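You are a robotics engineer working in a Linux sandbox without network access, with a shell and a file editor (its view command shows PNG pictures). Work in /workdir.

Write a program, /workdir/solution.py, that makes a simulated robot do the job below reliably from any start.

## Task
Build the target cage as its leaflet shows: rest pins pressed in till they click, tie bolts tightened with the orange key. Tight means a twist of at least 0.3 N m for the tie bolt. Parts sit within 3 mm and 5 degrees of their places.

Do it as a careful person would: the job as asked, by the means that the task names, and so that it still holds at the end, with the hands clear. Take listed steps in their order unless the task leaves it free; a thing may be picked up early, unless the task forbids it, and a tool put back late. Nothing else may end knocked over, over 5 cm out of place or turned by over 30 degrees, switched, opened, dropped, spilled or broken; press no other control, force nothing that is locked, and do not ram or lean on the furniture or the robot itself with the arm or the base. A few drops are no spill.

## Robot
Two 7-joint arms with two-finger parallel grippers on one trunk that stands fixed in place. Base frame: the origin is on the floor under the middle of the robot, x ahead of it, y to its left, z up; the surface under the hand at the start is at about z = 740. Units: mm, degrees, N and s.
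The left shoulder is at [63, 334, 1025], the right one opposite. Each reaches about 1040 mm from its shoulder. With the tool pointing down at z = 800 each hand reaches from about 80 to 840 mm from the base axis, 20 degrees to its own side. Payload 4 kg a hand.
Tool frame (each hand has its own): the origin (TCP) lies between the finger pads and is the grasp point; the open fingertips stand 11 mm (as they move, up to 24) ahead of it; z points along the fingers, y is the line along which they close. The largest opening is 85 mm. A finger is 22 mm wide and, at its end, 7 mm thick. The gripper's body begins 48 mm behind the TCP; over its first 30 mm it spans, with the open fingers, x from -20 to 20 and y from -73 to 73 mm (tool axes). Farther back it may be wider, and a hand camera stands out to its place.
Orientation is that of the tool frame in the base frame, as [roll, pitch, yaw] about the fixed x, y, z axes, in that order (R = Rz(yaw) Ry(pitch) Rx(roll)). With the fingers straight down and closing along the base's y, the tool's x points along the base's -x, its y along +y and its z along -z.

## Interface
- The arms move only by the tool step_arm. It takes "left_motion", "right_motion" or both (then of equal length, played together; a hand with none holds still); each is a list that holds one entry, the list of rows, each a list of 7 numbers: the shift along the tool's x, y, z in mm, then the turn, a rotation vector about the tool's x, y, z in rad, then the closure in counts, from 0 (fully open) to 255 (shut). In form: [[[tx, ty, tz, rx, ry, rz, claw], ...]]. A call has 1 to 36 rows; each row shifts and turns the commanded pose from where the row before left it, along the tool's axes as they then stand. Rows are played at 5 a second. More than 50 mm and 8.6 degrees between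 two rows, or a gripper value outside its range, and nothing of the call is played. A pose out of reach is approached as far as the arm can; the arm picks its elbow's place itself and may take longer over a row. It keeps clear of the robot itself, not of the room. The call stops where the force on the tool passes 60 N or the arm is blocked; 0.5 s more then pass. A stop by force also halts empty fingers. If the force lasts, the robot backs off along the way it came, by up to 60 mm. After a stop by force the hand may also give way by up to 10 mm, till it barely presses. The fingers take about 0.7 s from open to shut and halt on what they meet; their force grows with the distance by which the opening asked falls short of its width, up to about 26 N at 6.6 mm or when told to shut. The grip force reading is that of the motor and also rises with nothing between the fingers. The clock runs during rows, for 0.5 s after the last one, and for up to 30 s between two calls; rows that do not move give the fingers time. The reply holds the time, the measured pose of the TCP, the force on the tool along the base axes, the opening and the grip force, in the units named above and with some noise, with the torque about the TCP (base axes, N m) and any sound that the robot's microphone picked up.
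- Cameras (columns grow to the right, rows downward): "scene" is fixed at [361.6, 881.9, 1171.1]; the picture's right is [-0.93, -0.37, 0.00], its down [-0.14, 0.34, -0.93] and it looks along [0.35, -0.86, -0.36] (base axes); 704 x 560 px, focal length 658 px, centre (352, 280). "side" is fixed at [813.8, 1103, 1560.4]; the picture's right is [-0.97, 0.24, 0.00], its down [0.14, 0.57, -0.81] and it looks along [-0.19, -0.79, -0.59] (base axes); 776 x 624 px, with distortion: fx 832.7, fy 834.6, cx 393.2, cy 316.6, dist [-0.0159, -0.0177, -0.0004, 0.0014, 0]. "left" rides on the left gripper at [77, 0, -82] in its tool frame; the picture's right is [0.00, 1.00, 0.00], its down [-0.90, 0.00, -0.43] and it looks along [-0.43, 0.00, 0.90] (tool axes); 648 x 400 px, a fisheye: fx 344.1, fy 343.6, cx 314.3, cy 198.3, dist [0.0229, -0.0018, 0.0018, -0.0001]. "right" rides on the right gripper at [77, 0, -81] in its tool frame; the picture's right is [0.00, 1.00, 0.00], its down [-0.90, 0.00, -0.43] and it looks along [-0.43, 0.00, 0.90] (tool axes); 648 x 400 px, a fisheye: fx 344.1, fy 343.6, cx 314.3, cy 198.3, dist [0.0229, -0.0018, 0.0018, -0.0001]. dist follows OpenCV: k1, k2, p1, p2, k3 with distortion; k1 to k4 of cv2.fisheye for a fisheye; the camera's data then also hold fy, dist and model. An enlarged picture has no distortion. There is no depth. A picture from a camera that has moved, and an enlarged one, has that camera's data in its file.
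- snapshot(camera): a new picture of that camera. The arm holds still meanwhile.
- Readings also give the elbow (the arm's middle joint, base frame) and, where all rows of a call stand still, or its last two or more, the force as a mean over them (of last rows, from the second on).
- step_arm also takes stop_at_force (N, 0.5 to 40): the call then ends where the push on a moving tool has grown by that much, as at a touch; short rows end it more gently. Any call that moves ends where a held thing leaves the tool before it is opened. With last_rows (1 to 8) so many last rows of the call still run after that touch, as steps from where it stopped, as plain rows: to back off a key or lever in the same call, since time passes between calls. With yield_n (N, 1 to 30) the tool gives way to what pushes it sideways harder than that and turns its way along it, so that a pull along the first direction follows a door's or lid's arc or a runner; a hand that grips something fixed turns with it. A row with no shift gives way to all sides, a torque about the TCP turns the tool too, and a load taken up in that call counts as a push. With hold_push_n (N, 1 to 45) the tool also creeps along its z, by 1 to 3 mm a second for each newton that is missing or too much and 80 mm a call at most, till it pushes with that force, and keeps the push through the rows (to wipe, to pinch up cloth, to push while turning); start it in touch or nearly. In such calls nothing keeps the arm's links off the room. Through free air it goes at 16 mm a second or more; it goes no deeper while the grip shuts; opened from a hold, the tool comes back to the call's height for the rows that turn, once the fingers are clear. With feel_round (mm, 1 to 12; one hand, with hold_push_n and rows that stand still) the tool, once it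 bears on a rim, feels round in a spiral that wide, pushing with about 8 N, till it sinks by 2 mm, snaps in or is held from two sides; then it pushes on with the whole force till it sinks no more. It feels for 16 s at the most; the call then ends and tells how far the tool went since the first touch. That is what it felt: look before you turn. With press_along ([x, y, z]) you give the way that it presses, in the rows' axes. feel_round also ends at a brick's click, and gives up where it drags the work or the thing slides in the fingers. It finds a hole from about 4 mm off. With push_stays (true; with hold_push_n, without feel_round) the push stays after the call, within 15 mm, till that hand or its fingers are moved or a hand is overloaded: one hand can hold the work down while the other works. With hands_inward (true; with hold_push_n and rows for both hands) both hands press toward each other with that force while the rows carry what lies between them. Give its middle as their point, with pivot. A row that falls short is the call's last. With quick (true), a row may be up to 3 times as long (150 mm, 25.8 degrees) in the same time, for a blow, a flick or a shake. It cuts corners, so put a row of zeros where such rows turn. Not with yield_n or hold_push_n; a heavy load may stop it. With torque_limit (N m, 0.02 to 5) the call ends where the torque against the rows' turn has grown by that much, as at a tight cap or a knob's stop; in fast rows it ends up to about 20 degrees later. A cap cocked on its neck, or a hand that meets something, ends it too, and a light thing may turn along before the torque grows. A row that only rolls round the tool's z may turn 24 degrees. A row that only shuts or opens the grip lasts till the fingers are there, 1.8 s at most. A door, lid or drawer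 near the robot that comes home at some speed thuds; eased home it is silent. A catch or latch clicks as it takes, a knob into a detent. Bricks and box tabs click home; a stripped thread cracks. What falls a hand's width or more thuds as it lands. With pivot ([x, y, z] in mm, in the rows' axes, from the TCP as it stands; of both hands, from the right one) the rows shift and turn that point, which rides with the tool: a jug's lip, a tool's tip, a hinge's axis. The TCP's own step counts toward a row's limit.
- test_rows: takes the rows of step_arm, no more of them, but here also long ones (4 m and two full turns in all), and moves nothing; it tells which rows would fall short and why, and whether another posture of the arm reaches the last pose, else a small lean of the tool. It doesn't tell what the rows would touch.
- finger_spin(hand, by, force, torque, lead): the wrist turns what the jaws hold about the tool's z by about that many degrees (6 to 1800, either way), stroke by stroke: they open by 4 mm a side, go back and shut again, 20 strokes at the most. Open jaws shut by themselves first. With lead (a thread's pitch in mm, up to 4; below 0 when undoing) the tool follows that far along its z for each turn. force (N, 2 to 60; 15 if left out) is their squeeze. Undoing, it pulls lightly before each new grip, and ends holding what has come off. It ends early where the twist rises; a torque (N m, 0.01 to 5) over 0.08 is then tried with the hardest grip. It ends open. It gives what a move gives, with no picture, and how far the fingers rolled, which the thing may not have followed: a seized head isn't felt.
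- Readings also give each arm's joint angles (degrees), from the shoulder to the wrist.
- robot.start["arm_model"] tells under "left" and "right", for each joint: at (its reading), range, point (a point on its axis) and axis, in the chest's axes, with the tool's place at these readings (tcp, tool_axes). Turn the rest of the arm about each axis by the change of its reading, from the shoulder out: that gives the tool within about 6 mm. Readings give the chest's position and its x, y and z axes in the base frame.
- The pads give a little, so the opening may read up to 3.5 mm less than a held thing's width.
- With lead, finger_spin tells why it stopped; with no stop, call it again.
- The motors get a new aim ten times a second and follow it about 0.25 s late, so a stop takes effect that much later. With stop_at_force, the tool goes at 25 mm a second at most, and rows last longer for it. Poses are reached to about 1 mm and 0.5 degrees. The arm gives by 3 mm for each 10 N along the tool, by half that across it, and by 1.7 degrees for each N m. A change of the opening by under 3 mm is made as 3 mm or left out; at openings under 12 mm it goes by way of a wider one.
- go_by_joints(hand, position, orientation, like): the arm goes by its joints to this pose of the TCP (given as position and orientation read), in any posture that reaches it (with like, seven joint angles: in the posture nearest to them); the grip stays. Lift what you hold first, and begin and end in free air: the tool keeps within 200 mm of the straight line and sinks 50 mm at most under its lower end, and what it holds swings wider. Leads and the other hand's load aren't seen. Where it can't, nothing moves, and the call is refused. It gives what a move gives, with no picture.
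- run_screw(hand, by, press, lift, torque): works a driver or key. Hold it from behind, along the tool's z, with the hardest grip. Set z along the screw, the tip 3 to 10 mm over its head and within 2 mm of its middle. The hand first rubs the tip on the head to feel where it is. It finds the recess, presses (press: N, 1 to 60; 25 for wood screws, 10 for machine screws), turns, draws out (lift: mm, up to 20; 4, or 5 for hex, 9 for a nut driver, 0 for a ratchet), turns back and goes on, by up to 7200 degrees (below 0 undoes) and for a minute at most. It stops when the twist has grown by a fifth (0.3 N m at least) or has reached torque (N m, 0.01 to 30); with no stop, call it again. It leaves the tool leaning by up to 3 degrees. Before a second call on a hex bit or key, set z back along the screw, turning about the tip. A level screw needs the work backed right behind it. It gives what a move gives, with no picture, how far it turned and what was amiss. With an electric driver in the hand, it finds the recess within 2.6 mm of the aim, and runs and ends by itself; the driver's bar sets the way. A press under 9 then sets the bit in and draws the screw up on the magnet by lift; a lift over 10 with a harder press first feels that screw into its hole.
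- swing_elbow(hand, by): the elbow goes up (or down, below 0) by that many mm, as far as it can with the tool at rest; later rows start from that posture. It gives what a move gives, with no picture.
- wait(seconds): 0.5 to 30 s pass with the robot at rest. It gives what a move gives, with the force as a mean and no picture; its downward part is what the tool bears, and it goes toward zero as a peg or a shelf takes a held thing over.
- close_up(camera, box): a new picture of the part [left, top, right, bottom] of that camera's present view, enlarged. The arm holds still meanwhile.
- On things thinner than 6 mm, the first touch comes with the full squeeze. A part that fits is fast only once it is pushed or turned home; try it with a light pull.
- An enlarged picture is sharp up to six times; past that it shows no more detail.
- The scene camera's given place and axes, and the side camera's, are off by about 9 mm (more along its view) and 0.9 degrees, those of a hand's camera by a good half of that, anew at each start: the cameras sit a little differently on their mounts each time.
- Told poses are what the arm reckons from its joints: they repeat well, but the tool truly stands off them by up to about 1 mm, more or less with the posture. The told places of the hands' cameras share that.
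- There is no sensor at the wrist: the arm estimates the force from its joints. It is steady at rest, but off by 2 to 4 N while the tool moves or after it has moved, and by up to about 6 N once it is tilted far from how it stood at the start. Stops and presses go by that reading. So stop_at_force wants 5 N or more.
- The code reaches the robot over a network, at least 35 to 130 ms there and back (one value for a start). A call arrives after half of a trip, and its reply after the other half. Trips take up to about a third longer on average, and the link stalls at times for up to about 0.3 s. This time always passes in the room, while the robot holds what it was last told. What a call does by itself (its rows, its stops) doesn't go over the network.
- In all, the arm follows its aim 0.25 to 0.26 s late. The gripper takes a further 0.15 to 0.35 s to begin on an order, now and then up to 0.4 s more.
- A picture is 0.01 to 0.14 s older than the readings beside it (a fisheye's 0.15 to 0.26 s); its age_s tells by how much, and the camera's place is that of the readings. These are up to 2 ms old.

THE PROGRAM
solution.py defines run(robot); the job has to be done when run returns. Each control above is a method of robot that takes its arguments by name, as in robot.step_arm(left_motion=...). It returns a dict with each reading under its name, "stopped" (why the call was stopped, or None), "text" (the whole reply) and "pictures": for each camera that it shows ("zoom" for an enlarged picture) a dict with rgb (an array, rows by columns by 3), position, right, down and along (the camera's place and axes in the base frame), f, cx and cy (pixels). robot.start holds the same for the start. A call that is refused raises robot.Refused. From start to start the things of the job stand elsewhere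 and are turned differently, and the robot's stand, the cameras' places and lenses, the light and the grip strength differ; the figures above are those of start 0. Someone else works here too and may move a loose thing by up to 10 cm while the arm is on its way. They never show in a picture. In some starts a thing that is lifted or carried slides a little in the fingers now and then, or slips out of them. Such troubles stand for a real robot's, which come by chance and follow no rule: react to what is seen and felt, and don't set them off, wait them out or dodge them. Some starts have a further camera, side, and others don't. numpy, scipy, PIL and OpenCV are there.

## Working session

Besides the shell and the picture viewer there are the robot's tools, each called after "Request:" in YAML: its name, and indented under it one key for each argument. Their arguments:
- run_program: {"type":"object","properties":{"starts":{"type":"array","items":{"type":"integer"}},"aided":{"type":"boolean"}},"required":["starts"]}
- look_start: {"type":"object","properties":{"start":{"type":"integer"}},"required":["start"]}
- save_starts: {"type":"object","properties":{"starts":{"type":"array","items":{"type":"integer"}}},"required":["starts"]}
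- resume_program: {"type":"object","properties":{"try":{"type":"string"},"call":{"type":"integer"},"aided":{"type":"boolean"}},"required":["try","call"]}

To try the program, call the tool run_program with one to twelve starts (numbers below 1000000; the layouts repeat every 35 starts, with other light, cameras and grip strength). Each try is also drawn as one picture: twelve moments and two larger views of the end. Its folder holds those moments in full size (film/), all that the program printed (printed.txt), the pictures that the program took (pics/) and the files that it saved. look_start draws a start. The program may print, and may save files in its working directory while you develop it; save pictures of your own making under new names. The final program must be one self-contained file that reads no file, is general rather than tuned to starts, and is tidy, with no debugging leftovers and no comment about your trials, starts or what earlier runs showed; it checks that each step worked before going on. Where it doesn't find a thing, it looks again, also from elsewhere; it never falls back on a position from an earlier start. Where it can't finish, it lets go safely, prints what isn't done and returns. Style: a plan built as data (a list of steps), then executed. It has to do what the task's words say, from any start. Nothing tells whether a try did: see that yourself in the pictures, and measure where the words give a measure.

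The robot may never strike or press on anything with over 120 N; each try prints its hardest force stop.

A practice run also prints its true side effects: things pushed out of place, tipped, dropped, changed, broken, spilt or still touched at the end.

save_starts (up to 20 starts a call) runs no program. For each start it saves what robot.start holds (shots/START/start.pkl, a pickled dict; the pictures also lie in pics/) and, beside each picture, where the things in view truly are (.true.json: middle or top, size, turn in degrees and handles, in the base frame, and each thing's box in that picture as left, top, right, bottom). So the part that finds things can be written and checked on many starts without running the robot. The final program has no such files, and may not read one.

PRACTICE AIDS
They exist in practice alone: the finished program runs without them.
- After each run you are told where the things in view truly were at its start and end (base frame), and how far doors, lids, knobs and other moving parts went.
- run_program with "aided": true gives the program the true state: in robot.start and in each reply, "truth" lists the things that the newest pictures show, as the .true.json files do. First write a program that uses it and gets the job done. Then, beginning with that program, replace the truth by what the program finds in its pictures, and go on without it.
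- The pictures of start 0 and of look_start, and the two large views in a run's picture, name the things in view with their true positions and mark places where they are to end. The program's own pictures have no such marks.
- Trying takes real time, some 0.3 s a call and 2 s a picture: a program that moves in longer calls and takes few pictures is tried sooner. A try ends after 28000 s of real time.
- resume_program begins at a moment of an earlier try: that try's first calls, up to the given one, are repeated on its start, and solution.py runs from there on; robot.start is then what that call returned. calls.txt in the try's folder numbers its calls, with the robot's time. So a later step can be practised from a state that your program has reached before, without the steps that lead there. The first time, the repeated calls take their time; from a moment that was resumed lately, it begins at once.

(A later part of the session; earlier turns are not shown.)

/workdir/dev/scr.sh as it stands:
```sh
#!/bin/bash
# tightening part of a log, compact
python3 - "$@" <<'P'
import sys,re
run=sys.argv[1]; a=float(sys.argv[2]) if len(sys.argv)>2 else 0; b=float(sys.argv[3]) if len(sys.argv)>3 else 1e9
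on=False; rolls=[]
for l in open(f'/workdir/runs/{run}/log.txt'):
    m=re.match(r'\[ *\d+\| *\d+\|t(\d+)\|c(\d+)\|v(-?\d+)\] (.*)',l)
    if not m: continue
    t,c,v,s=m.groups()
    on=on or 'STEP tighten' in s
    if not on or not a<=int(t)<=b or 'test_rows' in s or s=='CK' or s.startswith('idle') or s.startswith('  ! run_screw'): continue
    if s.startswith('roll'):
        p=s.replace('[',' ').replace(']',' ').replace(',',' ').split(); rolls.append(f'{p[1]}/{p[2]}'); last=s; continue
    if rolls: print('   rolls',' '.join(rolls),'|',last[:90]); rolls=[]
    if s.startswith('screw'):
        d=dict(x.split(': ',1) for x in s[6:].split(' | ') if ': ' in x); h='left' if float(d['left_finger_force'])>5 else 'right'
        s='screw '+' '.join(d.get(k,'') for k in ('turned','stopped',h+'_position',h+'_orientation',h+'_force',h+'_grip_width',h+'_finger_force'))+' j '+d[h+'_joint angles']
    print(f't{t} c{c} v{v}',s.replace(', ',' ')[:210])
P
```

Request:
run_program:
  starts: [109,110,112,113,114,115,116,117,118,119,121,124]

```text
start 109: the program ran to its end; ended at 1333 s after 659 calls; force stops 0; side effects: none; picture: runs/032_start109/film.png
truly, at the start (base frame, mm): cage base plate middle [676.0, -50.0, 747.0], turned -95.0 degrees; hexagon post middle [492.0, 171.0, 770.0], turned 47.0 degrees; hexagon post middle [721.0, 95.0, 770.0], turned -109.0 degrees; hexagon post middle [766.0, 97.0, 770.0], turned -9.0 degrees; hexagon post middle [794.0, 259.0, 770.0], turned -67.0 degrees; hexagon post middle [612.0, 100.0, 770.0], turned -77.0 degrees; hexagon post middle [470.0, 103.0, 770.0], turned 118.0 degrees; hexagon post middle [465.0, 243.0, 770.0], turned 104.0 degrees; hexagon post middle [442.0, 40.0, 770.0], turned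 89.0 degrees; long cage bar middle [449.0, -84.0, 748.0], turned -79.0 degrees; short cage bar middle [580.0, -121.0, 748.0], turned -85.0 degrees; long cage bar middle [528.0, -17.0, 748.0], turned -94.0 degrees; short cage bar middle [583.0, 21.0, 748.0], turned -91.0 degrees; tie bolt middle [614.0, -235.0, 814.0], turned -95.0 degrees; tie bolt middle [609.0, -298.0, 814.0], turned -95.0 degrees; tie bolt middle [674.0, -239.0, 814.0], turned -95.0 degrees
truly, at the end (base frame, mm): cage base plate middle [669.0, -51.0, 747.0], turned -96.0 degrees; hexagon post middle [697.0, -133.0, 837.0], turned 23.0 degrees; hexagon post middle [625.0, -127.0, 776.0], turned -96.0 degrees; hexagon post middle [641.0, 33.0, 776.0], turned 23.0 degrees; hexagon post middle [713.0, 25.0, 776.0], turned -96.0 degrees; hexagon post middle [697.0, -134.0, 776.0], turned -96.0 degrees; hexagon post middle [625.0, -126.0, 837.0], turned 144.0 degrees; hexagon post middle [713.0, 26.0, 837.0], turned 24.0 degrees; hexagon post middle [641.0, 33.0, 837.0], turned 25.0 degrees; long cage bar middle [705.0, -54.0, 807.0], turned -96.0 degrees; short cage bar middle [677.0, 29.0, 868.0], turned -6.0 degrees; long cage bar middle [633.0, -47.0, 807.0], turned -96.0 degrees; short cage bar middle [661.0, -130.0, 868.0], turned -5.0 degrees; tie bolt middle [713.0, 25.0, 815.0], turned -88.0 degrees; tie bolt middle [625.0, -127.0, 815.0], turned -154.0 degrees; tie bolt middle [641.0, 32.0, 815.0], turned -48.0 degrees
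[3330|  69|t1334|c659|v164] end

start 110: the program ran to its end; ended at 3388 s after 1442 calls; force stops 0; side effects: tc key on the floor; picture: runs/032_start110/film.png
truly, at the start (base frame, mm): cage base plate middle [693.0, 122.0, 747.0], turned -96.0 degrees; hexagon post middle [748.0, 397.0, 770.0], turned -140.0 degrees; hexagon post middle [438.0, -2.0, 770.0], turned 46.0 degrees; hexagon post middle [586.0, 243.0, 770.0], turned -110.0 degrees; hexagon post middle [449.0, 400.0, 770.0], turned 155.0 degrees; hexagon post middle [584.0, 401.0, 770.0], turned -96.0 degrees; hexagon post middle [494.0, -1.0, 770.0], turned 174.0 degrees; hexagon post middle [855.0, 385.0, 770.0], turned -99.0 degrees; hexagon post middle [746.0, 235.0, 759.0], turned -33.0 degrees; long cage bar middle [470.0, 124.0, 748.0], turned -91.0 degrees; short cage bar middle [593.0, 143.0, 748.0], turned 82.0 degrees; long cage bar middle [530.0, 127.0, 748.0], turned -82.0 degrees; short cage bar middle [450.0, 314.0, 748.0], turned 98.0 degrees; tie bolt middle [595.0, -70.0, 814.0], turned -87.0 degrees; tie bolt middle [598.0, -134.0, 814.0], turned -87.0 degrees; tie bolt middle [655.0, -67.0, 814.0], turned -87.0 degrees
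truly, at the end (base frame, mm): cage base plate middle [597.0, 143.0, 747.0], turned -97.0 degrees; hexagon post middle [623.0, 59.0, 776.0], turned 143.0 degrees; hexagon post middle [642.0, 218.0, 776.0], turned 24.0 degrees; hexagon post middle [551.0, 68.0, 776.0], turned -96.0 degrees; hexagon post middle [570.0, 227.0, 776.0], turned 146.0 degrees; hexagon post middle [570.0, 227.0, 837.0], turned -97.0 degrees; hexagon post middle [551.0, 68.0, 837.0], turned 144.0 degrees; hexagon post middle [623.0, 60.0, 837.0], turned -96.0 degrees; hexagon post middle [641.0, 218.0, 837.0], turned 23.0 degrees; long cage bar middle [560.0, 148.0, 807.0], turned -97.0 degrees; short cage bar middle [587.0, 64.0, 868.0], turned 173.0 degrees; long cage bar middle [632.0, 139.0, 807.0], turned -97.0 degrees; short cage bar middle [606.0, 223.0, 868.0], turned 173.0 degrees; tie bolt middle [570.0, 227.0, 815.0], turned -85.0 degrees; tie bolt middle [642.0, 218.0, 815.0], turned -54.0 degrees; tie bolt middle [623.0, 59.0, 815.0], turned -71.0 degrees
lay a long bar (1 of 2): the long bar has slipped out of the fingers
tighten a tie bolt (4 of 4): the key does not go into its place
tighten a tie bolt (4 of 4): there is no way to bring a key to its place
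take stock after a surprise: not to be found: key
take stock after a surprise: not to be found: key
tighten a tie bolt (4 of 4): there is no way to bring a key to its place
tighten a tie bolt (4 of 4): there is no way to bring a key to its place
take stock after a surprise: not to be found: key
take stock after a surprise: not to be found: key
[7406|1726|t3355|c1440|v386] GIVE UP take stock after a surprise
[7436|1727|t3388|c1442|v386] end

start 112: the program ran to its end; ended at 1454 s after 669 calls; force stops 0; side effects: none; picture: runs/032_start112/film.png
truly, at the start (base frame, mm): cage base plate middle [567.0, -38.0, 747.0], turned -89.0 degrees; hexagon post middle [406.0, 222.0, 770.0], turned 4.0 degrees; hexagon post middle [637.0, 97.0, 770.0], turned -26.0 degrees; hexagon post middle [391.0, 104.0, 770.0], turned -167.0 degrees; hexagon post middle [332.0, 162.0, 770.0], turned 140.0 degrees; hexagon post middle [548.0, 241.0, 770.0], turned -174.0 degrees; hexagon post middle [451.0, 250.0, 770.0], turned -85.0 degrees; hexagon post middle [392.0, 176.0, 770.0], turned 146.0 degrees; hexagon post middle [688.0, 236.0, 770.0], turned -65.0 degrees; long cage bar middle [359.0, -24.0, 748.0], turned -99.0 degrees; short cage bar middle [476.0, -98.0, 748.0], turned -90.0 degrees; long cage bar middle [429.0, -30.0, 748.0], turned -86.0 degrees; short cage bar middle [481.0, 39.0, 748.0], turned -91.0 degrees; tie bolt middle [533.0, -195.0, 814.0], turned -86.0 degrees; tie bolt middle [537.0, -259.0, 814.0], turned -86.0 degrees; tie bolt middle [593.0, -192.0, 814.0], turned -86.0 degrees
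truly, at the end (base frame, mm): cage base plate middle [567.0, -38.0, 747.0], turned -89.0 degrees; hexagon post middle [604.0, -118.0, 837.0], turned -91.0 degrees; hexagon post middle [603.0, 42.0, 776.0], turned -90.0 degrees; hexagon post middle [531.0, 41.0, 776.0], turned 150.0 degrees; hexagon post middle [531.0, 41.0, 837.0], turned 150.0 degrees; hexagon post middle [604.0, -118.0, 776.0], turned 150.0 degrees; hexagon post middle [603.0, 42.0, 837.0], turned 29.0 degrees; hexagon post middle [532.0, -118.0, 837.0], turned 150.0 degrees; hexagon post middle [532.0, -119.0, 776.0], turned -90.0 degrees; long cage bar middle [531.0, -39.0, 807.0], turned -90.0 degrees; short cage bar middle [567.0, 42.0, 868.0], turned 0.0 degrees; long cage bar middle [603.0, -38.0, 807.0], turned -89.0 degrees; short cage bar middle [568.0, -118.0, 868.0], turned 1.0 degrees; tie bolt middle [604.0, -118.0, 815.0], turned -96.0 degrees; tie bolt middle [532.0, -119.0, 815.0], turned -99.0 degrees; tie bolt middle [602.0, 42.0, 815.0], turned -67.0 degrees
[3467|  69|t1454|c669|v166] end

start 113: the program ran to its end; ended at 1585 s after 872 calls; force stops 0; side effects: none; picture: runs/032_start113/film.png
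truly, at the start (base frame, mm): cage base plate middle [701.0, -18.0, 747.0], turned -87.0 degrees; hexagon post middle [544.0, 297.0, 770.0], turned -48.0 degrees; hexagon post middle [492.0, 64.0, 770.0], turned 43.0 degrees; hexagon post middle [649.0, 290.0, 770.0], turned -23.0 degrees; hexagon post middle [465.0, 281.0, 770.0], turned 84.0 degrees; hexagon post middle [807.0, 279.0, 770.0], turned 73.0 degrees; hexagon post middle [709.0, 300.0, 770.0], turned 178.0 degrees; hexagon post middle [699.0, 138.0, 770.0], turned -71.0 degrees; hexagon post middle [754.0, 135.0, 770.0], turned -118.0 degrees; long cage bar middle [428.0, -8.0, 748.0], turned 99.0 degrees; short cage bar middle [441.0, -202.0, 748.0], turned -104.0 degrees; long cage bar middle [585.0, 19.0, 748.0], turned -104.0 degrees; short cage bar middle [445.0, 163.0, 748.0], turned -43.0 degrees; tie bolt middle [669.0, -165.0, 814.0], turned -90.0 degrees; tie bolt middle [670.0, -229.0, 814.0], turned -90.0 degrees; tie bolt middle [729.0, -165.0, 814.0], turned -90.0 degrees
truly, at the end (base frame, mm): cage base plate middle [689.0, -14.0, 747.0], turned -87.0 degrees; hexagon post middle [649.0, 64.0, 837.0], turned -89.0 degrees; hexagon post middle [658.0, -96.0, 837.0], turned -89.0 degrees; hexagon post middle [657.0, -96.0, 776.0], turned -87.0 degrees; hexagon post middle [721.0, 68.0, 837.0], turned 33.0 degrees; hexagon post middle [730.0, -92.0, 776.0], turned 34.0 degrees; hexagon post middle [721.0, 68.0, 776.0], turned -146.0 degrees; hexagon post middle [730.0, -92.0, 837.0], turned -28.0 degrees; hexagon post middle [649.0, 64.0, 776.0], turned -85.0 degrees; long cage bar middle [726.0, -12.0, 807.0], turned 93.0 degrees; short cage bar middle [685.0, 66.0, 868.0],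 turned 3.0 degrees; long cage bar middle [653.0, -16.0, 807.0], turned -87.0 degrees; short cage bar middle [694.0, -94.0, 868.0], turned -176.0 degrees; tie bolt middle [649.0, 64.0, 815.0], turned -146.0 degrees; tie bolt middle [658.0, -96.0, 815.0], turned -158.0 degrees; tie bolt middle [721.0, 68.0, 815.0], turned -139.0 degrees
stand an upper post (1 of 4): the post does not go into its place
[3845| 102|t1585|c872|v229] end

start 114: the program ran to its end; ended at 1376 s after 675 calls; force stops 0; side effects: none; picture: runs/032_start114/film.png
truly, at the start (base frame, mm): cage base plate middle [654.0, -92.0, 747.0], turned -81.0 degrees; hexagon post middle [536.0, -65.0, 770.0], turned -155.0 degrees; hexagon post middle [427.0, -221.0, 770.0], turned 161.0 degrees; hexagon post middle [552.0, 10.0, 770.0], turned -112.0 degrees; hexagon post middle [776.0, 162.0, 770.0], turned -101.0 degrees; hexagon post middle [370.0, -5.0, 770.0], turned -2.0 degrees; hexagon post middle [681.0, 45.0, 770.0], turned -92.0 degrees; hexagon post middle [386.0, 163.0, 770.0], turned -2.0 degrees; hexagon post middle [546.0, 205.0, 760.0], turned -4.0 degrees; long cage bar middle [421.0, -78.0, 748.0], turned -86.0 degrees; short cage bar middle [553.0, -182.0, 748.0], turned -95.0 degrees; long cage bar middle [473.0, -74.0, 748.0], turned -93.0 degrees; short cage bar middle [409.0, 84.0, 748.0], turned 51.0 degrees; tie bolt middle [625.0, -287.0, 814.0], turned -90.0 degrees; tie bolt middle [625.0, -351.0, 814.0], turned -90.0 degrees; tie bolt middle [685.0, -286.0, 814.0], turned -90.0 degrees
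truly, at the end (base frame, mm): cage base plate middle [648.0, -96.0, 747.0], turned -82.0 degrees; hexagon post middle [672.0, -12.0, 837.0], turned -142.0 degrees; hexagon post middle [601.0, -22.0, 776.0], turned 157.0 degrees; hexagon post middle [695.0, -169.0, 837.0], turned -83.0 degrees; hexagon post middle [624.0, -180.0, 776.0], turned -82.0 degrees; hexagon post middle [601.0, -21.0, 837.0], turned 35.0 degrees; hexagon post middle [672.0, -11.0, 776.0], turned -81.0 degrees; hexagon post middle [624.0, -180.0, 837.0], turned -83.0 degrees; hexagon post middle [695.0, -170.0, 776.0], turned -77.0 degrees; long cage bar middle [684.0, -90.0, 807.0], turned -82.0 degrees; short cage bar middle [659.0, -175.0, 868.0], turned -172.0 degrees; long cage bar middle [612.0, -101.0, 807.0], turned -82.0 degrees; short cage bar middle [637.0, -16.0, 868.0], turned 8.0 degrees; tie bolt middle [624.0, -180.0, 815.0], turned -46.0 degrees; tie bolt middle [672.0, -11.0, 815.0], turned -153.0 degrees; tie bolt middle [601.0, -22.0, 815.0], turned -152.0 degrees
lay a long bar (2 of 2): the long bar has slipped out of the fingers
[3436| 135|t1376|c675|v170] end

start 115: the program ran to its end; ended at 1841 s after 953 calls; force stops 0; side effects: none; picture: runs/032_start115/film.png
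truly, at the start (base frame, mm): cage base plate middle [701.0, 122.0, 747.0], turned 178.0 degrees; hexagon post middle [526.0, 285.0, 770.0], turned -32.0 degrees; hexagon post middle [582.0, 352.0, 770.0], turned -98.0 degrees; hexagon post middle [538.0, 342.0, 770.0], turned 132.0 degrees; hexagon post middle [463.0, 104.0, 770.0], turned 173.0 degrees; hexagon post middle [838.0, 339.0, 770.0], turned 46.0 degrees; hexagon post middle [669.0, 210.0, 770.0], turned -27.0 degrees; hexagon post middle [691.0, 348.0, 770.0], turned -62.0 degrees; hexagon post middle [779.0, 206.0, 770.0], turned 95.0 degrees; long cage bar middle [511.0, 69.0, 748.0], turned -86.0 degrees; short cage bar middle [707.0, -9.0, 748.0], turned -63.0 degrees; long cage bar middle [568.0, 70.0, 748.0], turned -90.0 degrees; short cage bar middle [514.0, 212.0, 748.0], turned 151.0 degrees; tie bolt middle [698.0, -147.0, 814.0], turned -93.0 degrees; tie bolt middle [695.0, -210.0, 814.0], turned -93.0 degrees; tie bolt middle [758.0, -150.0, 814.0], turned -93.0 degrees
truly, at the end (base frame, mm): cage base plate middle [696.0, 118.0, 747.0], turned 179.0 degrees; hexagon post middle [774.0, 80.0, 776.0], turned -61.0 degrees; hexagon post middle [617.0, 156.0, 837.0], turned 179.0 degrees; hexagon post middle [774.0, 80.0, 837.0], turned 59.0 degrees; hexagon post middle [617.0, 157.0, 776.0], turned 178.0 degrees; hexagon post middle [777.0, 152.0, 837.0], turned 59.0 degrees; hexagon post middle [615.0, 84.0, 776.0], turned -61.0 degrees; hexagon post middle [614.0, 84.0, 837.0], turned -180.0 degrees; hexagon post middle [777.0, 152.0, 776.0], turned 43.0 degrees; long cage bar middle [694.0, 82.0, 807.0], turned -1.0 degrees; short cage bar middle [616.0, 120.0, 868.0], turned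 -92.0 degrees; long cage bar middle [697.0, 154.0, 807.0], turned 179.0 degrees; short cage bar middle [775.0, 116.0, 868.0], turned -92.0 degrees; tie bolt middle [777.0, 152.0, 815.0], turned -87.0 degrees; tie bolt middle [775.0, 80.0, 815.0], turned -92.0 degrees; tie bolt middle [615.0, 84.0, 815.0], turned -93.0 degrees
press in a rest pin (1 of 3): the rest pin has slipped out of the fingers
press in a rest pin (3 of 3): the rest pin has slipped out of the fingers
stand a lower post (2 of 4): the post has slipped out of the fingers
stand a lower post (2 of 4): the short bar has slipped out of the fingers
[4194| 212|t1841|c953|v218] end

start 116: the program ran to its end; ended at 1359 s after 685 calls; force stops 0; side effects: none; picture: runs/032_start116/film.png
truly, at the start (base frame, mm): cage base plate middle [670.0, -46.0, 747.0], turned -91.0 degrees; hexagon post middle [467.0, 211.0, 770.0], turned 78.0 degrees; hexagon post middle [484.0, 122.0, 770.0], turned 87.0 degrees; hexagon post middle [793.0, 258.0, 770.0], turned 105.0 degrees; hexagon post middle [613.0, 97.0, 770.0], turned -110.0 degrees; hexagon post middle [437.0, 117.0, 770.0], turned -124.0 degrees; hexagon post middle [550.0, 204.0, 776.0], turned 132.0 degrees; hexagon post middle [788.0, 190.0, 751.0], turned -100.0 degrees; hexagon post middle [826.0, 207.0, 770.0], turned -27.0 degrees; long cage bar middle [435.0, -43.0, 748.0], turned -90.0 degrees; short cage bar middle [559.0, -91.0, 748.0], turned -89.0 degrees; long cage bar middle [496.0, -17.0, 748.0], turned -100.0 degrees; short cage bar middle [564.0, 25.0, 748.0], turned -90.0 degrees; tie bolt middle [613.0, -213.0, 814.0], turned -85.0 degrees; tie bolt middle [618.0, -277.0, 814.0], turned -85.0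 degrees; tie bolt middle [672.0, -208.0, 814.0], turned -85.0 degrees
truly, at the end (base frame, mm): cage base plate middle [662.0, -47.0, 747.0], turned -91.0 degrees; hexagon post middle [624.0, -126.0, 837.0], turned 26.0 degrees; hexagon post middle [624.0, -126.0, 776.0], turned 23.0 degrees; hexagon post middle [627.0, 33.0, 776.0], turned 143.0 degrees; hexagon post middle [696.0, -128.0, 776.0], turned -93.0 degrees; hexagon post middle [699.0, 32.0, 837.0], turned -91.0 degrees; hexagon post middle [696.0, -128.0, 837.0], turned 150.0 degrees; hexagon post middle [627.0, 34.0, 837.0], turned 144.0 degrees; hexagon post middle [700.0, 32.0, 776.0], turned 29.0 degrees; long cage bar middle [698.0, -48.0, 807.0], turned -91.0 degrees; short cage bar middle [663.0, 33.0, 868.0], turned -2.0 degrees; long cage bar middle [625.0, -46.0, 807.0], turned -91.0 degrees; short cage bar middle [660.0, -127.0, 868.0], turned -1.0 degrees; tie bolt middle [624.0, -126.0, 815.0], turned -100.0 degrees; tie bolt middle [696.0, -128.0, 815.0], turned -160.0 degrees; tie bolt middle [700.0, 32.0, 815.0], turned -42.0 degrees
lay a long bar (1 of 2): the long bar has slipped out of the fingers
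[3274|  75|t1359|c685|v168] end

start 117: the program ran to its end; ended at 1300 s after 637 calls; force stops 0; side effects: none; picture: runs/032_start117/film.png
truly, at the start (base frame, mm): cage base plate middle [545.0, -524.0, 747.0], turned -136.0 degrees; hexagon post middle [485.0, -286.0, 770.0], turned 155.0 degrees; hexagon post middle [548.0, -212.0, 770.0], turned -17.0 degrees; hexagon post middle [461.0, -231.0, 770.0], turned 13.0 degrees; hexagon post middle [880.0, -423.0, 770.0], turned -111.0 degrees; hexagon post middle [675.0, -254.0, 770.0], turned -47.0 degrees; hexagon post middle [673.0, -447.0, 770.0], turned -135.0 degrees; hexagon post middle [728.0, -297.0, 770.0], turned 43.0 degrees; hexagon post middle [572.0, -171.0, 770.0], turned 168.0 degrees; long cage bar middle [346.0, -332.0, 748.0], turned -133.0 degrees; short cage bar middle [238.0, -451.0, 748.0], turned 42.0 degrees; long cage bar middle [404.0, -399.0, 748.0], turned -135.0 degrees; short cage bar middle [490.0, -388.0, 748.0], turned 35.0 degrees; tie bolt middle [380.0, -618.0, 814.0], turned -134.0 degrees; tie bolt middle [336.0, -665.0, 814.0], turned -134.0 degrees; tie bolt middle [423.0, -660.0, 814.0], turned -134.0 degrees
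truly, at the end (base frame, mm): cage base plate middle [546.0, -524.0, 747.0], turned -136.0 degrees; hexagon post middle [463.0, -553.0, 837.0], turned 102.0 degrees; hexagon post middle [579.0, -443.0, 837.0], turned -17.0 degrees; hexagon post middle [463.0, -553.0, 776.0], turned -137.0 degrees; hexagon post middle [513.0, -605.0, 776.0], turned -137.0 degrees; hexagon post middle [579.0, -443.0, 776.0], turned -136.0 degrees; hexagon post middle [629.0, -495.0, 776.0], turned -136.0 degrees; hexagon post middle [513.0, -605.0, 837.0], turned -17.0 degrees; hexagon post middle [629.0, -495.0, 837.0], turned 103.0 degrees; long cage bar middle [521.0, -498.0, 807.0], turned -137.0 degrees; short cage bar middle [604.0, -469.0, 868.0], turned -47.0 degrees; long cage bar middle [571.0, -550.0, 807.0], turned -137.0 degrees; short cage bar middle [488.0, -579.0, 868.0], turned -47.0 degrees; tie bolt middle [463.0, -553.0, 815.0], turned -47.0 degrees; tie bolt middle [512.0, -605.0, 815.0], turned 160.0 degrees; tie bolt middle [629.0, -495.0, 815.0], turned -88.0 degrees
stand an upper post (4 of 4): the post has slipped out of the fingers
drop in a tie bolt (1 of 4): the tie bolt has slipped out of the fingers
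[3135|  65|t1300|c637|v160] end

start 118: the program ran to its end; ended at 1318 s after 634 calls; force stops 0; side effects: none; picture: runs/032_start118/film.png
truly, at the start (base frame, mm): cage base plate middle [701.0, 65.0, 747.0], turned 92.0 degrees; hexagon post middle [700.0, 197.0, 770.0], turned -4.0 degrees; hexagon post middle [446.0, 300.0, 770.0], turned 13.0 degrees; hexagon post middle [834.0, 347.0, 770.0], turned -156.0 degrees; hexagon post middle [518.0, 189.0, 770.0], turned 176.0 degrees; hexagon post middle [703.0, 351.0, 770.0], turned -175.0 degrees; hexagon post middle [493.0, 339.0, 770.0], turned 174.0 degrees; hexagon post middle [847.0, 297.0, 770.0], turned -14.0 degrees; hexagon post middle [628.0, 345.0, 770.0], turned 179.0 degrees; long cage bar middle [439.0, 149.0, 748.0], turned 82.0 degrees; short cage bar middle [573.0, 13.0, 748.0], turned -75.0 degrees; long cage bar middle [507.0, 66.0, 748.0], turned -94.0 degrees; short cage bar middle [574.0, 138.0, 748.0], turned -90.0 degrees; tie bolt middle [676.0, -104.0, 814.0], turned -86.0 degrees; tie bolt middle [680.0, -167.0, 814.0], turned -86.0 degrees; tie bolt middle [735.0, -100.0, 814.0], turned -86.0 degrees
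truly, at the end (base frame, mm): cage base plate middle [692.0, 67.0, 747.0], turned 91.0 degrees; hexagon post middle [726.0, 148.0, 776.0], turned -29.0 degrees; hexagon post middle [653.0, 146.0, 837.0], turned -30.0 degrees; hexagon post middle [730.0, -12.0, 837.0], turned -149.0 degrees; hexagon post middle [653.0, 146.0, 776.0], turned -149.0 degrees; hexagon post middle [657.0, -14.0, 776.0], turned 91.0 degrees; hexagon post middle [726.0, 148.0, 837.0], turned 91.0 degrees; hexagon post middle [657.0, -14.0, 837.0], turned -30.0 degrees; hexagon post middle [730.0, -12.0, 776.0], turned 92.0 degrees; long cage bar middle [728.0, 68.0, 807.0], turned 91.0 degrees; short cage bar middle [690.0, 147.0, 868.0], turned 1.0 degrees; long cage bar middle [655.0, 66.0, 807.0], turned -89.0 degrees; short cage bar middle [693.0, -12.0, 868.0], turned 1.0 degrees; tie bolt middle [726.0, 148.0, 815.0], turned -68.0 degrees; tie bolt middle [654.0, 146.0, 815.0], turned -92.0 degrees; tie bolt middle [730.0, -12.0, 815.0], turned -105.0 degrees
[3164|  67|t1318|c634|v158] end

start 119: the program ran to its end; ended at 1347 s after 670 calls; force stops 0; side effects: none; picture: runs/032_start119/film.png
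truly, at the start (base frame, mm): cage base plate middle [638.0, 84.0, 747.0], turned -94.0 degrees; hexagon post middle [417.0, 332.0, 770.0], turned 130.0 degrees; hexagon post middle [445.0, 210.0, 770.0], turned -3.0 degrees; hexagon post middle [578.0, 344.0, 770.0], turned 72.0 degrees; hexagon post middle [386.0, 245.0, 770.0], turned 144.0 degrees; hexagon post middle [441.0, 263.0, 770.0], turned -6.0 degrees; hexagon post middle [392.0, 181.0, 770.0], turned 176.0 degrees; hexagon post middle [501.0, 348.0, 770.0], turned 141.0 degrees; hexagon post middle [761.0, 337.0, 751.0], turned 82.0 degrees; long cage bar middle [407.0, 57.0, 748.0], turned 84.0 degrees; short cage bar middle [531.0, 22.0, 748.0], turned 105.0 degrees; long cage bar middle [463.0, 63.0, 748.0], turned -94.0 degrees; short cage bar middle [526.0, 138.0, 748.0], turned -90.0 degrees; tie bolt middle [644.0, -79.0, 814.0], turned -91.0 degrees; tie bolt middle [643.0, -143.0, 814.0], turned -91.0 degrees; tie bolt middle [704.0, -80.0, 814.0], turned -91.0 degrees
truly, at the end (base frame, mm): cage base plate middle [629.0, 83.0, 747.0], turned -94.0 degrees; hexagon post middle [659.0, 1.0, 837.0], turned 26.0 degrees; hexagon post middle [670.0, 161.0, 837.0], turned 30.0 degrees; hexagon post middle [659.0, 1.0, 776.0], turned 27.0 degrees; hexagon post middle [587.0, 6.0, 837.0], turned -93.0 degrees; hexagon post middle [598.0, 165.0, 776.0], turned -94.0 degrees; hexagon post middle [598.0, 166.0, 837.0], turned 146.0 degrees; hexagon post middle [670.0, 161.0, 776.0], turned 146.0 degrees; hexagon post middle [587.0, 6.0, 776.0], turned 145.0 degrees; long cage bar middle [664.0, 81.0, 807.0], turned 86.0 degrees; short cage bar middle [623.0, 4.0, 868.0], turned 176.0 degrees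; long cage bar middle [592.0, 86.0, 807.0], turned -94.0 degrees; short cage bar middle [634.0, 163.0, 868.0], turned -4.0 degrees; tie bolt middle [670.0, 161.0, 815.0], turned -86.0 degrees; tie bolt middle [598.0, 166.0, 815.0], turned -124.0 degrees; tie bolt middle [659.0, 1.0, 815.0], turned -117.0 degrees
stand a lower post (3 of 4): the post can't be brought to its place as it sits in the fingers
[3178|  73|t1347|c670|v169] end

start 121: the program ran to its end; ended at 1352 s after 637 calls; force stops 0; side effects: none; picture: runs/032_start121/film.png
truly, at the start (base frame, mm): cage base plate middle [583.0, -88.0, 747.0], turned -90.0 degrees; hexagon post middle [368.0, 72.0, 770.0], turned 74.0 degrees; hexagon post middle [668.0, 130.0, 770.0], turned 154.0 degrees; hexagon post middle [559.0, 200.0, 770.0], turned -77.0 degrees; hexagon post middle [321.0, 87.0, 770.0], turned 24.0 degrees; hexagon post middle [567.0, 154.0, 776.0], turned -90.0 degrees; hexagon post middle [663.0, 45.0, 770.0], turned 157.0 degrees; hexagon post middle [723.0, 202.0, 770.0], turned 58.0 degrees; hexagon post middle [357.0, 149.0, 770.0], turned -155.0 degrees; long cage bar middle [353.0, -79.0, 748.0], turned -104.0 degrees; short cage bar middle [485.0, -158.0, 748.0], turned -84.0 degrees; long cage bar middle [433.0, -54.0, 748.0], turned -90.0 degrees; short cage bar middle [476.0, -41.0, 748.0], turned -91.0 degrees; tie bolt middle [533.0, -256.0, 814.0], turned -90.0 degrees; tie bolt middle [532.0, -320.0, 814.0], turned -90.0 degrees; tie bolt middle [593.0, -256.0, 814.0], turned -90.0 degrees
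truly, at the end (base frame, mm): cage base plate middle [582.0, -88.0, 747.0], turned -90.0 degrees; hexagon post middle [618.0, -8.0, 837.0], turned 30.0 degrees; hexagon post middle [546.0, -167.0, 776.0], turned 149.0 degrees; hexagon post middle [546.0, -7.0, 776.0], turned -90.0 degrees; hexagon post middle [546.0, -7.0, 837.0], turned -90.0 degrees; hexagon post middle [617.0, -167.0, 837.0], turned -89.0 degrees; hexagon post middle [617.0, -167.0, 776.0], turned 149.0 degrees; hexagon post middle [618.0, -8.0, 776.0], turned 29.0 degrees; hexagon post middle [546.0, -167.0, 837.0], turned -90.0 degrees; long cage bar middle [617.0, -87.0, 807.0], turned -90.0 degrees; short cage bar middle [582.0, -7.0, 868.0], turned 0.0 degrees; long cage bar middle [546.0, -87.0, 807.0], turned -90.0 degrees; short cage bar middle [582.0, -167.0, 868.0], turned 0.0 degrees; tie bolt middle [546.0, -7.0, 815.0], turned -145.0 degrees; tie bolt middle [618.0, -168.0, 815.0], turned -100.0 degrees; tie bolt middle [618.0, -8.0, 815.0], turned -55.0 degrees
[3149|  76|t1352|c637|v161] end

start 124: the program ran to its end; ended at 1454 s after 714 calls; force stops 0; side effects: none; picture: runs/032_start124/film.png
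truly, at the start (base frame, mm): cage base plate middle [649.0, 1.0, 747.0], turned -90.0 degrees; hexagon post middle [391.0, 283.0, 770.0], turned -171.0 degrees; hexagon post middle [430.0, 177.0, 770.0], turned -19.0 degrees; hexagon post middle [635.0, 137.0, 770.0], turned -115.0 degrees; hexagon post middle [550.0, 299.0, 770.0], turned -27.0 degrees; hexagon post middle [498.0, 295.0, 770.0], turned 147.0 degrees; hexagon post middle [420.0, 236.0, 770.0], turned -17.0 degrees; hexagon post middle [393.0, 94.0, 770.0], turned 33.0 degrees; hexagon post middle [716.0, 168.0, 770.0], turned -70.0 degrees; long cage bar middle [384.0, -47.0, 748.0], turned -102.0 degrees; short cage bar middle [534.0, -58.0, 748.0], turned -87.0 degrees; long cage bar middle [475.0, 16.0, 748.0], turned -92.0 degrees; short cage bar middle [533.0, 83.0, 748.0], turned -81.0 degrees; tie bolt middle [609.0, -184.0, 814.0], turned -97.0 degrees; tie bolt middle [602.0, -248.0, 814.0], turned -97.0 degrees; tie bolt middle [669.0, -191.0, 814.0], turned -97.0 degrees
truly, at the end (base frame, mm): cage base plate middle [639.0, 2.0, 747.0], turned -91.0 degrees; hexagon post middle [602.0, -77.0, 837.0], turned 146.0 degrees; hexagon post middle [603.0, 83.0, 776.0], turned 25.0 degrees; hexagon post middle [674.0, -78.0, 776.0], turned -90.0 degrees; hexagon post middle [676.0, 82.0, 776.0], turned -91.0 degrees; hexagon post middle [675.0, 82.0, 837.0], turned 150.0 degrees; hexagon post middle [674.0, -78.0, 837.0], turned 30.0 degrees; hexagon post middle [603.0, 83.0, 837.0], turned 26.0 degrees; hexagon post middle [602.0, -77.0, 776.0], turned -94.0 degrees; long cage bar middle [675.0, 2.0, 807.0], turned -90.0 degrees; short cage bar middle [638.0, -78.0, 868.0], turned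 -1.0 degrees; long cage bar middle [602.0, 3.0, 807.0], turned -91.0 degrees; short cage bar middle [639.0, 82.0, 868.0], turned -1.0 degrees; tie bolt middle [676.0, 82.0, 815.0], turned -97.0 degrees; tie bolt middle [602.0, -77.0, 815.0], turned -142.0 degrees; tie bolt middle [604.0, 83.0, 815.0], turned -52.0 degrees
stand a lower post (3 of 4): the post has slipped out of the fingers
[3523|  68|t1454|c714|v179] end
```

```bash
cd /workdir; dev/scr.sh 032_start110 | sed -n '/4 of 4/,$p' | cut -c1-230 | head -110
```

```text
t1394 c764 v196 STEP tighten a tie bolt (4 of 4)
t1399 c767 v197 tip 0.81 63 0.51 0.75 39
t1399 c767 v197 load key 0.81 63 [0.05 -0.04 -0.01 0.0 -0.0 0.0]
t1399 c768 v198 holder plate 0.88 1288 1454 [1.43 -0.21 0.0] -97.05 0.02
t1399 c768 v198 bolt 0.54 61 [0.09 -0.23 0.02] tip [3.74 -0.32 99.77] 2.34
t1458 c770 v198 screw 353.0  [548.0 68.5 995.4] [178.3 -0.9 165.2] [-1.5 0.0 -0.9] 15.9 21.7 j [31.0 36.6 4.3 64.0 -1.1 80.8 167.5]
t1460 c771 v198 STEP tighten a tie bolt (4 of 4)
t1466 c774 v199 tip 0.92 72 0.47 0.79 30
t1466 c774 v199 load key 0.92 72 [0.23 -0.02 -0.33 -0.0 -0.0 0.01]
t1466 c775 v200 holder plate 0.89 1323 1471 [-0.14 -0.14 -0.0] -97.05 0.01
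t1466 c775 v200 bolt 0.46 54 [0.18 -0.17 0.01] tip [3.96 -0.34 99.44] 2.33
t1519 c777 v200 screw 392.0  [547.3 82.7 982.9] [179.3 -2.6 -176.7] [-1.9 0.8 -0.3] 15.9 22.1 j [28.3 37.0 3.7 65.7 -3.0 80.0 152.1]
t1520 c778 v200 STEP tighten a tie bolt (4 of 4)
t1526 c781 v201 tip 0.83 63 0.61 0.76 45
t1526 c781 v201 load key 0.83 63 [-0.24 0.05 -0.31 -0.0 -0.0 0.01]
t1526 c782 v202 holder plate 0.88 1303 1468 [0.32 0.7 0.07] -97.03 0.0
t1526 c782 v202 bolt 0.52 57 [0.11 0.13 0.02] tip [3.71 -0.28 99.13] 2.33
t1573 c784 v202 screw 52.0 the bit has left its recess [547.4 75.0 981.0] [-178.9 -2.5 -1.7] [-1.6 1.3 1.3] 15.9 21.9 j [57.6 42.8 58.7 72.3 -34.7 81.0 -1.0]
   rolls 0.1/0.0 0.05/0.0 0.11/0.0 -0.03/0.0 0.08/0.0 0.08/0.0 0.12/0.0 -0.07/0.0 -0.1/0.0 0.22/0.0 0.18/0.0 0.0/0.0 0.12/0.0 0.17/0.0 0.02/0.0 0.08/0.0 0.08/0.0 0.15/0.0 0.27/0.0 0.31/0.0 0.11/0.0 0.14/0.0 0.06/0.0 0.04/0.0 0.23/
t1602 c813 v203 tip 0.86 67 0.44 0.56 16
t1602 c813 v203 load key 0.86 67 [0.24 -0.03 -0.25 -0.0 -0.0 0.01]
t1602 c814 v204 holder plate 0.83 1250 1515 [-0.52 -0.68 -0.02] -97.05 0.01
t1602 c814 v204 STEP tighten a tie bolt (4 of 4)
t1605 c817 v205 tip 0.82 64 0.68 0.81 52
t1605 c817 v205 load key 0.82 64 [0.27 -0.04 -0.22 -0.0 -0.0 0.01]
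t1605 c818 v206 holder plate 0.88 1299 1464 [0.19 0.27 0.0] -97.02 0.01
t1605 c818 v206 bolt 0.47 53 [-0.05 -0.15 0.02] tip [4.21 -0.35 98.67] 2.33
t1609 c821 v207 tip 0.86 67 0.31 0.48 17
t1609 c821 v207 load key 0.86 67 [0.35 -0.02 -0.3 0.0 -0.0 0.0]
t1609 c822 v208 holder rack 0.88 365 443 [-0.0 0.03 -0.06] 2.36 0.01
t1612 c824 v208 lower 26.0 28.39 28.39 [1.46 -0.15] [-1.7 1.1 0.5] 
t1615 c827 v209 tip 0.85 66 0.46 0.4 32
t1615 c827 v209 load key 0.85 66 [0.09 -0.01 -0.09 0.0 -0.0 0.0]
t1615 c828 v210 holder rack 0.89 371 444 [-0.05 0.18 -0.11] 2.37 0.02
t1618 c830 v210 lower 26.0 28.52 28.52 [-0.29 -0.53] [-1.0 1.3 0.0] 
t1621 c833 v211 tip 0.85 66 0.29 0.43 16
t1621 c833 v211 load key 0.85 66 [0.02 -0.0 -0.03 0.0 -0.0 0.0]
t1621 c834 v212 holder rack 0.9 378 443 [0.13 0.16 -0.13] 2.33 0.03
t1624 c836 v212 lower 26.0 28.47 28.47 [0.92 -0.02] [-1.9 0.8 0.2] 
t1627 c839 v213 tip 0.86 67 0.47 0.37 33
t1627 c839 v213 load key 0.86 67 [-0.01 -0.0 0.01 0.0 -0.0 0.0]
t1627 c840 v214 holder rack 0.9 376 443 [0.02 -0.27 -0.12] 2.3 0.02
t1630 c842 v214 lower 26.0 28.55 28.55 [0.52 0.26] [-0.8 1.8 -0.5] 
t1633 c845 v215 tip 0.86 67 0.32 0.28 23
t1633 c845 v215 load key 0.86 67 [0.0 0.0 -0.0 0.0 -0.0 0.0]
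t1633 c846 v216 holder rack 0.89 367 443 [-0.12 -0.01 -0.07] 2.32 0.02
t1636 c848 v216 lower 26.0 28.5 28.5 [0.18 -0.58] [-0.4 1.3 0.3] 
t1639 c851 v217 tip 0.87 68 0.34 0.4 24
t1639 c851 v217 load key 0.87 68 [0.01 -0.0 -0.03 0.0 -0.0 0.0]
t1639 c852 v218 holder rack 0.89 371 443 [-0.16 0.03 -0.1] 2.22 0.02
t1642 c854 v218 lower 26.0 28.56 28.56 [0.34 0.39] [-1.2 0.7 -1.7] 
t1645 c857 v219 tip 0.87 68 0.25 0.39 19
t1645 c857 v219 load key 0.87 68 [0.0 -0.01 -0.0 0.0 -0.0 0.0]
t1645 c858 v220 holder rack 0.83 340 445 [0.24 0.23 -0.11] 2.06 0.02
t1648 c860 v220 lower 26.0 28.48 28.48 [0.18 -0.9] [-1.9 0.4 0.7] 
t1651 c863 v221 tip 0.87 68 0.47 0.47 33
t1651 c863 v221 load key 0.87 68 [0.0 0.0 -0.01 0.0 -0.0 0.0]
t1651 c864 v222 holder rack 0.84 350 444 [0.2 -0.08 -0.1] 2.1 0.02
t1654 c866 v222 lower 26.0 28.57 28.57 [-0.17 -0.71] [-1.0 0.8 1.5] 
t1657 c869 v223 tip 0.86 67 0.33 0.5 25
t1657 c869 v223 load key 0.86 67 [-0.0 -0.0 0.0 0.0 -0.0 0.0]
t1657 c870 v224 holder rack 0.82 343 443 [-0.23 -0.17 -0.09] 2.06 0.01
t1660 c872 v224 lower 26.0 28.46 28.46 [0.95 0.13] [-1.9 0.1 0.3] 
t1663 c875 v225 tip 0.86 67 0.32 0.47 24
t1663 c875 v225 load key 0.86 67 [-0.01 -0.0 0.03 0.0 -0.0 0.0]
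t1663 c876 v226 holder rack 0.81 335 442 [0.04 0.13 -0.07] 2.09 0.02
t1666 c878 v226 lower 26.0 28.51 28.51 [-0.01 0.05] [-1.1 2.0 0.3] 
t1668 c879 v226 TROUBLE the key does not go into its place 
t1668 c879 v226 STEP take stock after a surprise
t1669 c881 v227 tip 0.87 68 0.37 0.4 26
t1669 c881 v227 load key 0.87 68 [0.01 0.0 -0.03 0.0 -0.0 0.0]
t1669 c882 v228 holder rack 0.89 373 443 [0.15 0.09 -0.08] 2.33 0.02
t1672 c884 v228 lower 26.0 28.65 28.65 [0.17 -0.3] [-2.2 0.7 1.3] 
t1675 c887 v229 tip 0.86 67 0.33 0.41 24
t1675 c887 v229 load key 0.86 67 [-0.0 -0.0 0.02 0.0 -0.0 0.0]
t1675 c888 v230 holder rack 0.89 371 443 [-0.37 -0.02 -0.1] 2.25 0.03
t1678 c890 v230 lower 26.0 28.45 28.45 [-0.18 -0.08] [-0.1 0.6 -0.1] 
t1681 c893 v231 tip 0.86 67 0.34 0.3 24
t1681 c893 v231 load key 0.86 67 [-0.01 -0.0 0.01 0.0 -0.0 0.0]
t1681 c894 v232 holder rack 0.88 363 442 [0.15 -0.38 -0.11] 2.37 0.02
t1684 c896 v232 lower 26.0 28.45 28.45 [0.23 -0.28] [-1.3 0.7 -0.3] 
t1687 c899 v233 tip 0.85 66 0.4 0.4 28
t1687 c899 v233 load key 0.85 66 [0.01 -0.0 -0.03 0.0 -0.0 0.0]
t1687 c900 v234 holder rack 0.9 376 442 [-0.05 0.21 -0.12] 2.42 0.02
t1690 c902 v234 lower 26.0 28.69 28.69 [0.6 0.09] [-1.3 -0.2 -0.5] 
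t1693 c905 v235 tip 0.85 66 0.44 0.43 31
t1693 c905 v235 load key 0.85 66 [-0.0 0.01 0.02 0.0 -0.0 0.0]
t1693 c906 v236 holder rack 0.87 359 442 [-0.01 -0.12 -0.09] 2.43 0.02
t1696 c908 v236 lower 26.0 28.74 28.74 [-0.15 -0.74] [-1.2 1.8 -0.4] 
t1699 c911 v237 tip 0.85 66 0.46 0.43 32
t1699 c911 v237 load key 0.85 66 [-0.0 -0.01 -0.02 0.0 -0.0 0.0]
t1699 c912 v238 holder rack 0.85 346 443 [0.02 0.23 -0.08] 2.36 0.02
t1702 c914 v238 lower 26.0 28.56 28.56 [0.82 0.54] [-1.6 0.2 0.3] 
t1705 c917 v239 tip 0.85 66 0.3 0.27 21
t1705 c917 v239 load key 0.85 66 [-0.0 0.0 0.02 0.0 -0.0 0.0]
t1705 c918 v240 holder rack 0.81 336 445 [0.27 0.38 -0.08] 2.16 0.02
t1708 c920 v240 lower 26.0 28.53 28.53 [0.12 0.1] [-2.2 1.7 0.7] 
t1711 c923 v241 tip 0.85 66 0.32 0.5 18
t1711 c923 v241 load key 0.85 66 [0.0 -0.0 0.0 0.0 -0.0 0.0]
t1711 c924 v242 holder rack 0.89 370 443 [-0.27 -0.29 -0.1] 2.25 0.02
t1714 c926 v242 lower 26.0 28.45 28.45 [-0.15 -0.29] [-2.7 0.7 -0.2] 
t1717 c929 v243 tip 0.85 66 0.31 0.57 17
t1717 c929 v243 load key 0.85 66 [0.02 -0.0 -0.03 0.0 -0.0 0.0]
t1717 c930 v244 holder rack 0.91 381 442 [0.0 0.03 -0.05] 2.34 0.02
t1720 c932 v244 lower 26.0 28.63 28.63 [0.65 -0.58] [-2.6 1.2 0.8] 
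t1723 c935 v245 tip 0.85 66 0.39 0.37 27
t1723 c935 v245 load key 0.85 66 [-0.01 0.0 0.02 0.0 -0.0 0.0]
t1723 c936 v246 holder rack 0.88 367 443 [0.13 -0.17 -0.08] 2.22 0.02
t1726 c938 v246 lower 26.0 28.85 28.85 [-0.52 -0.85] [-1.5 0.9 0.0] 
t1739 c945 v246   ! step_arm thud thud thud thud None
```

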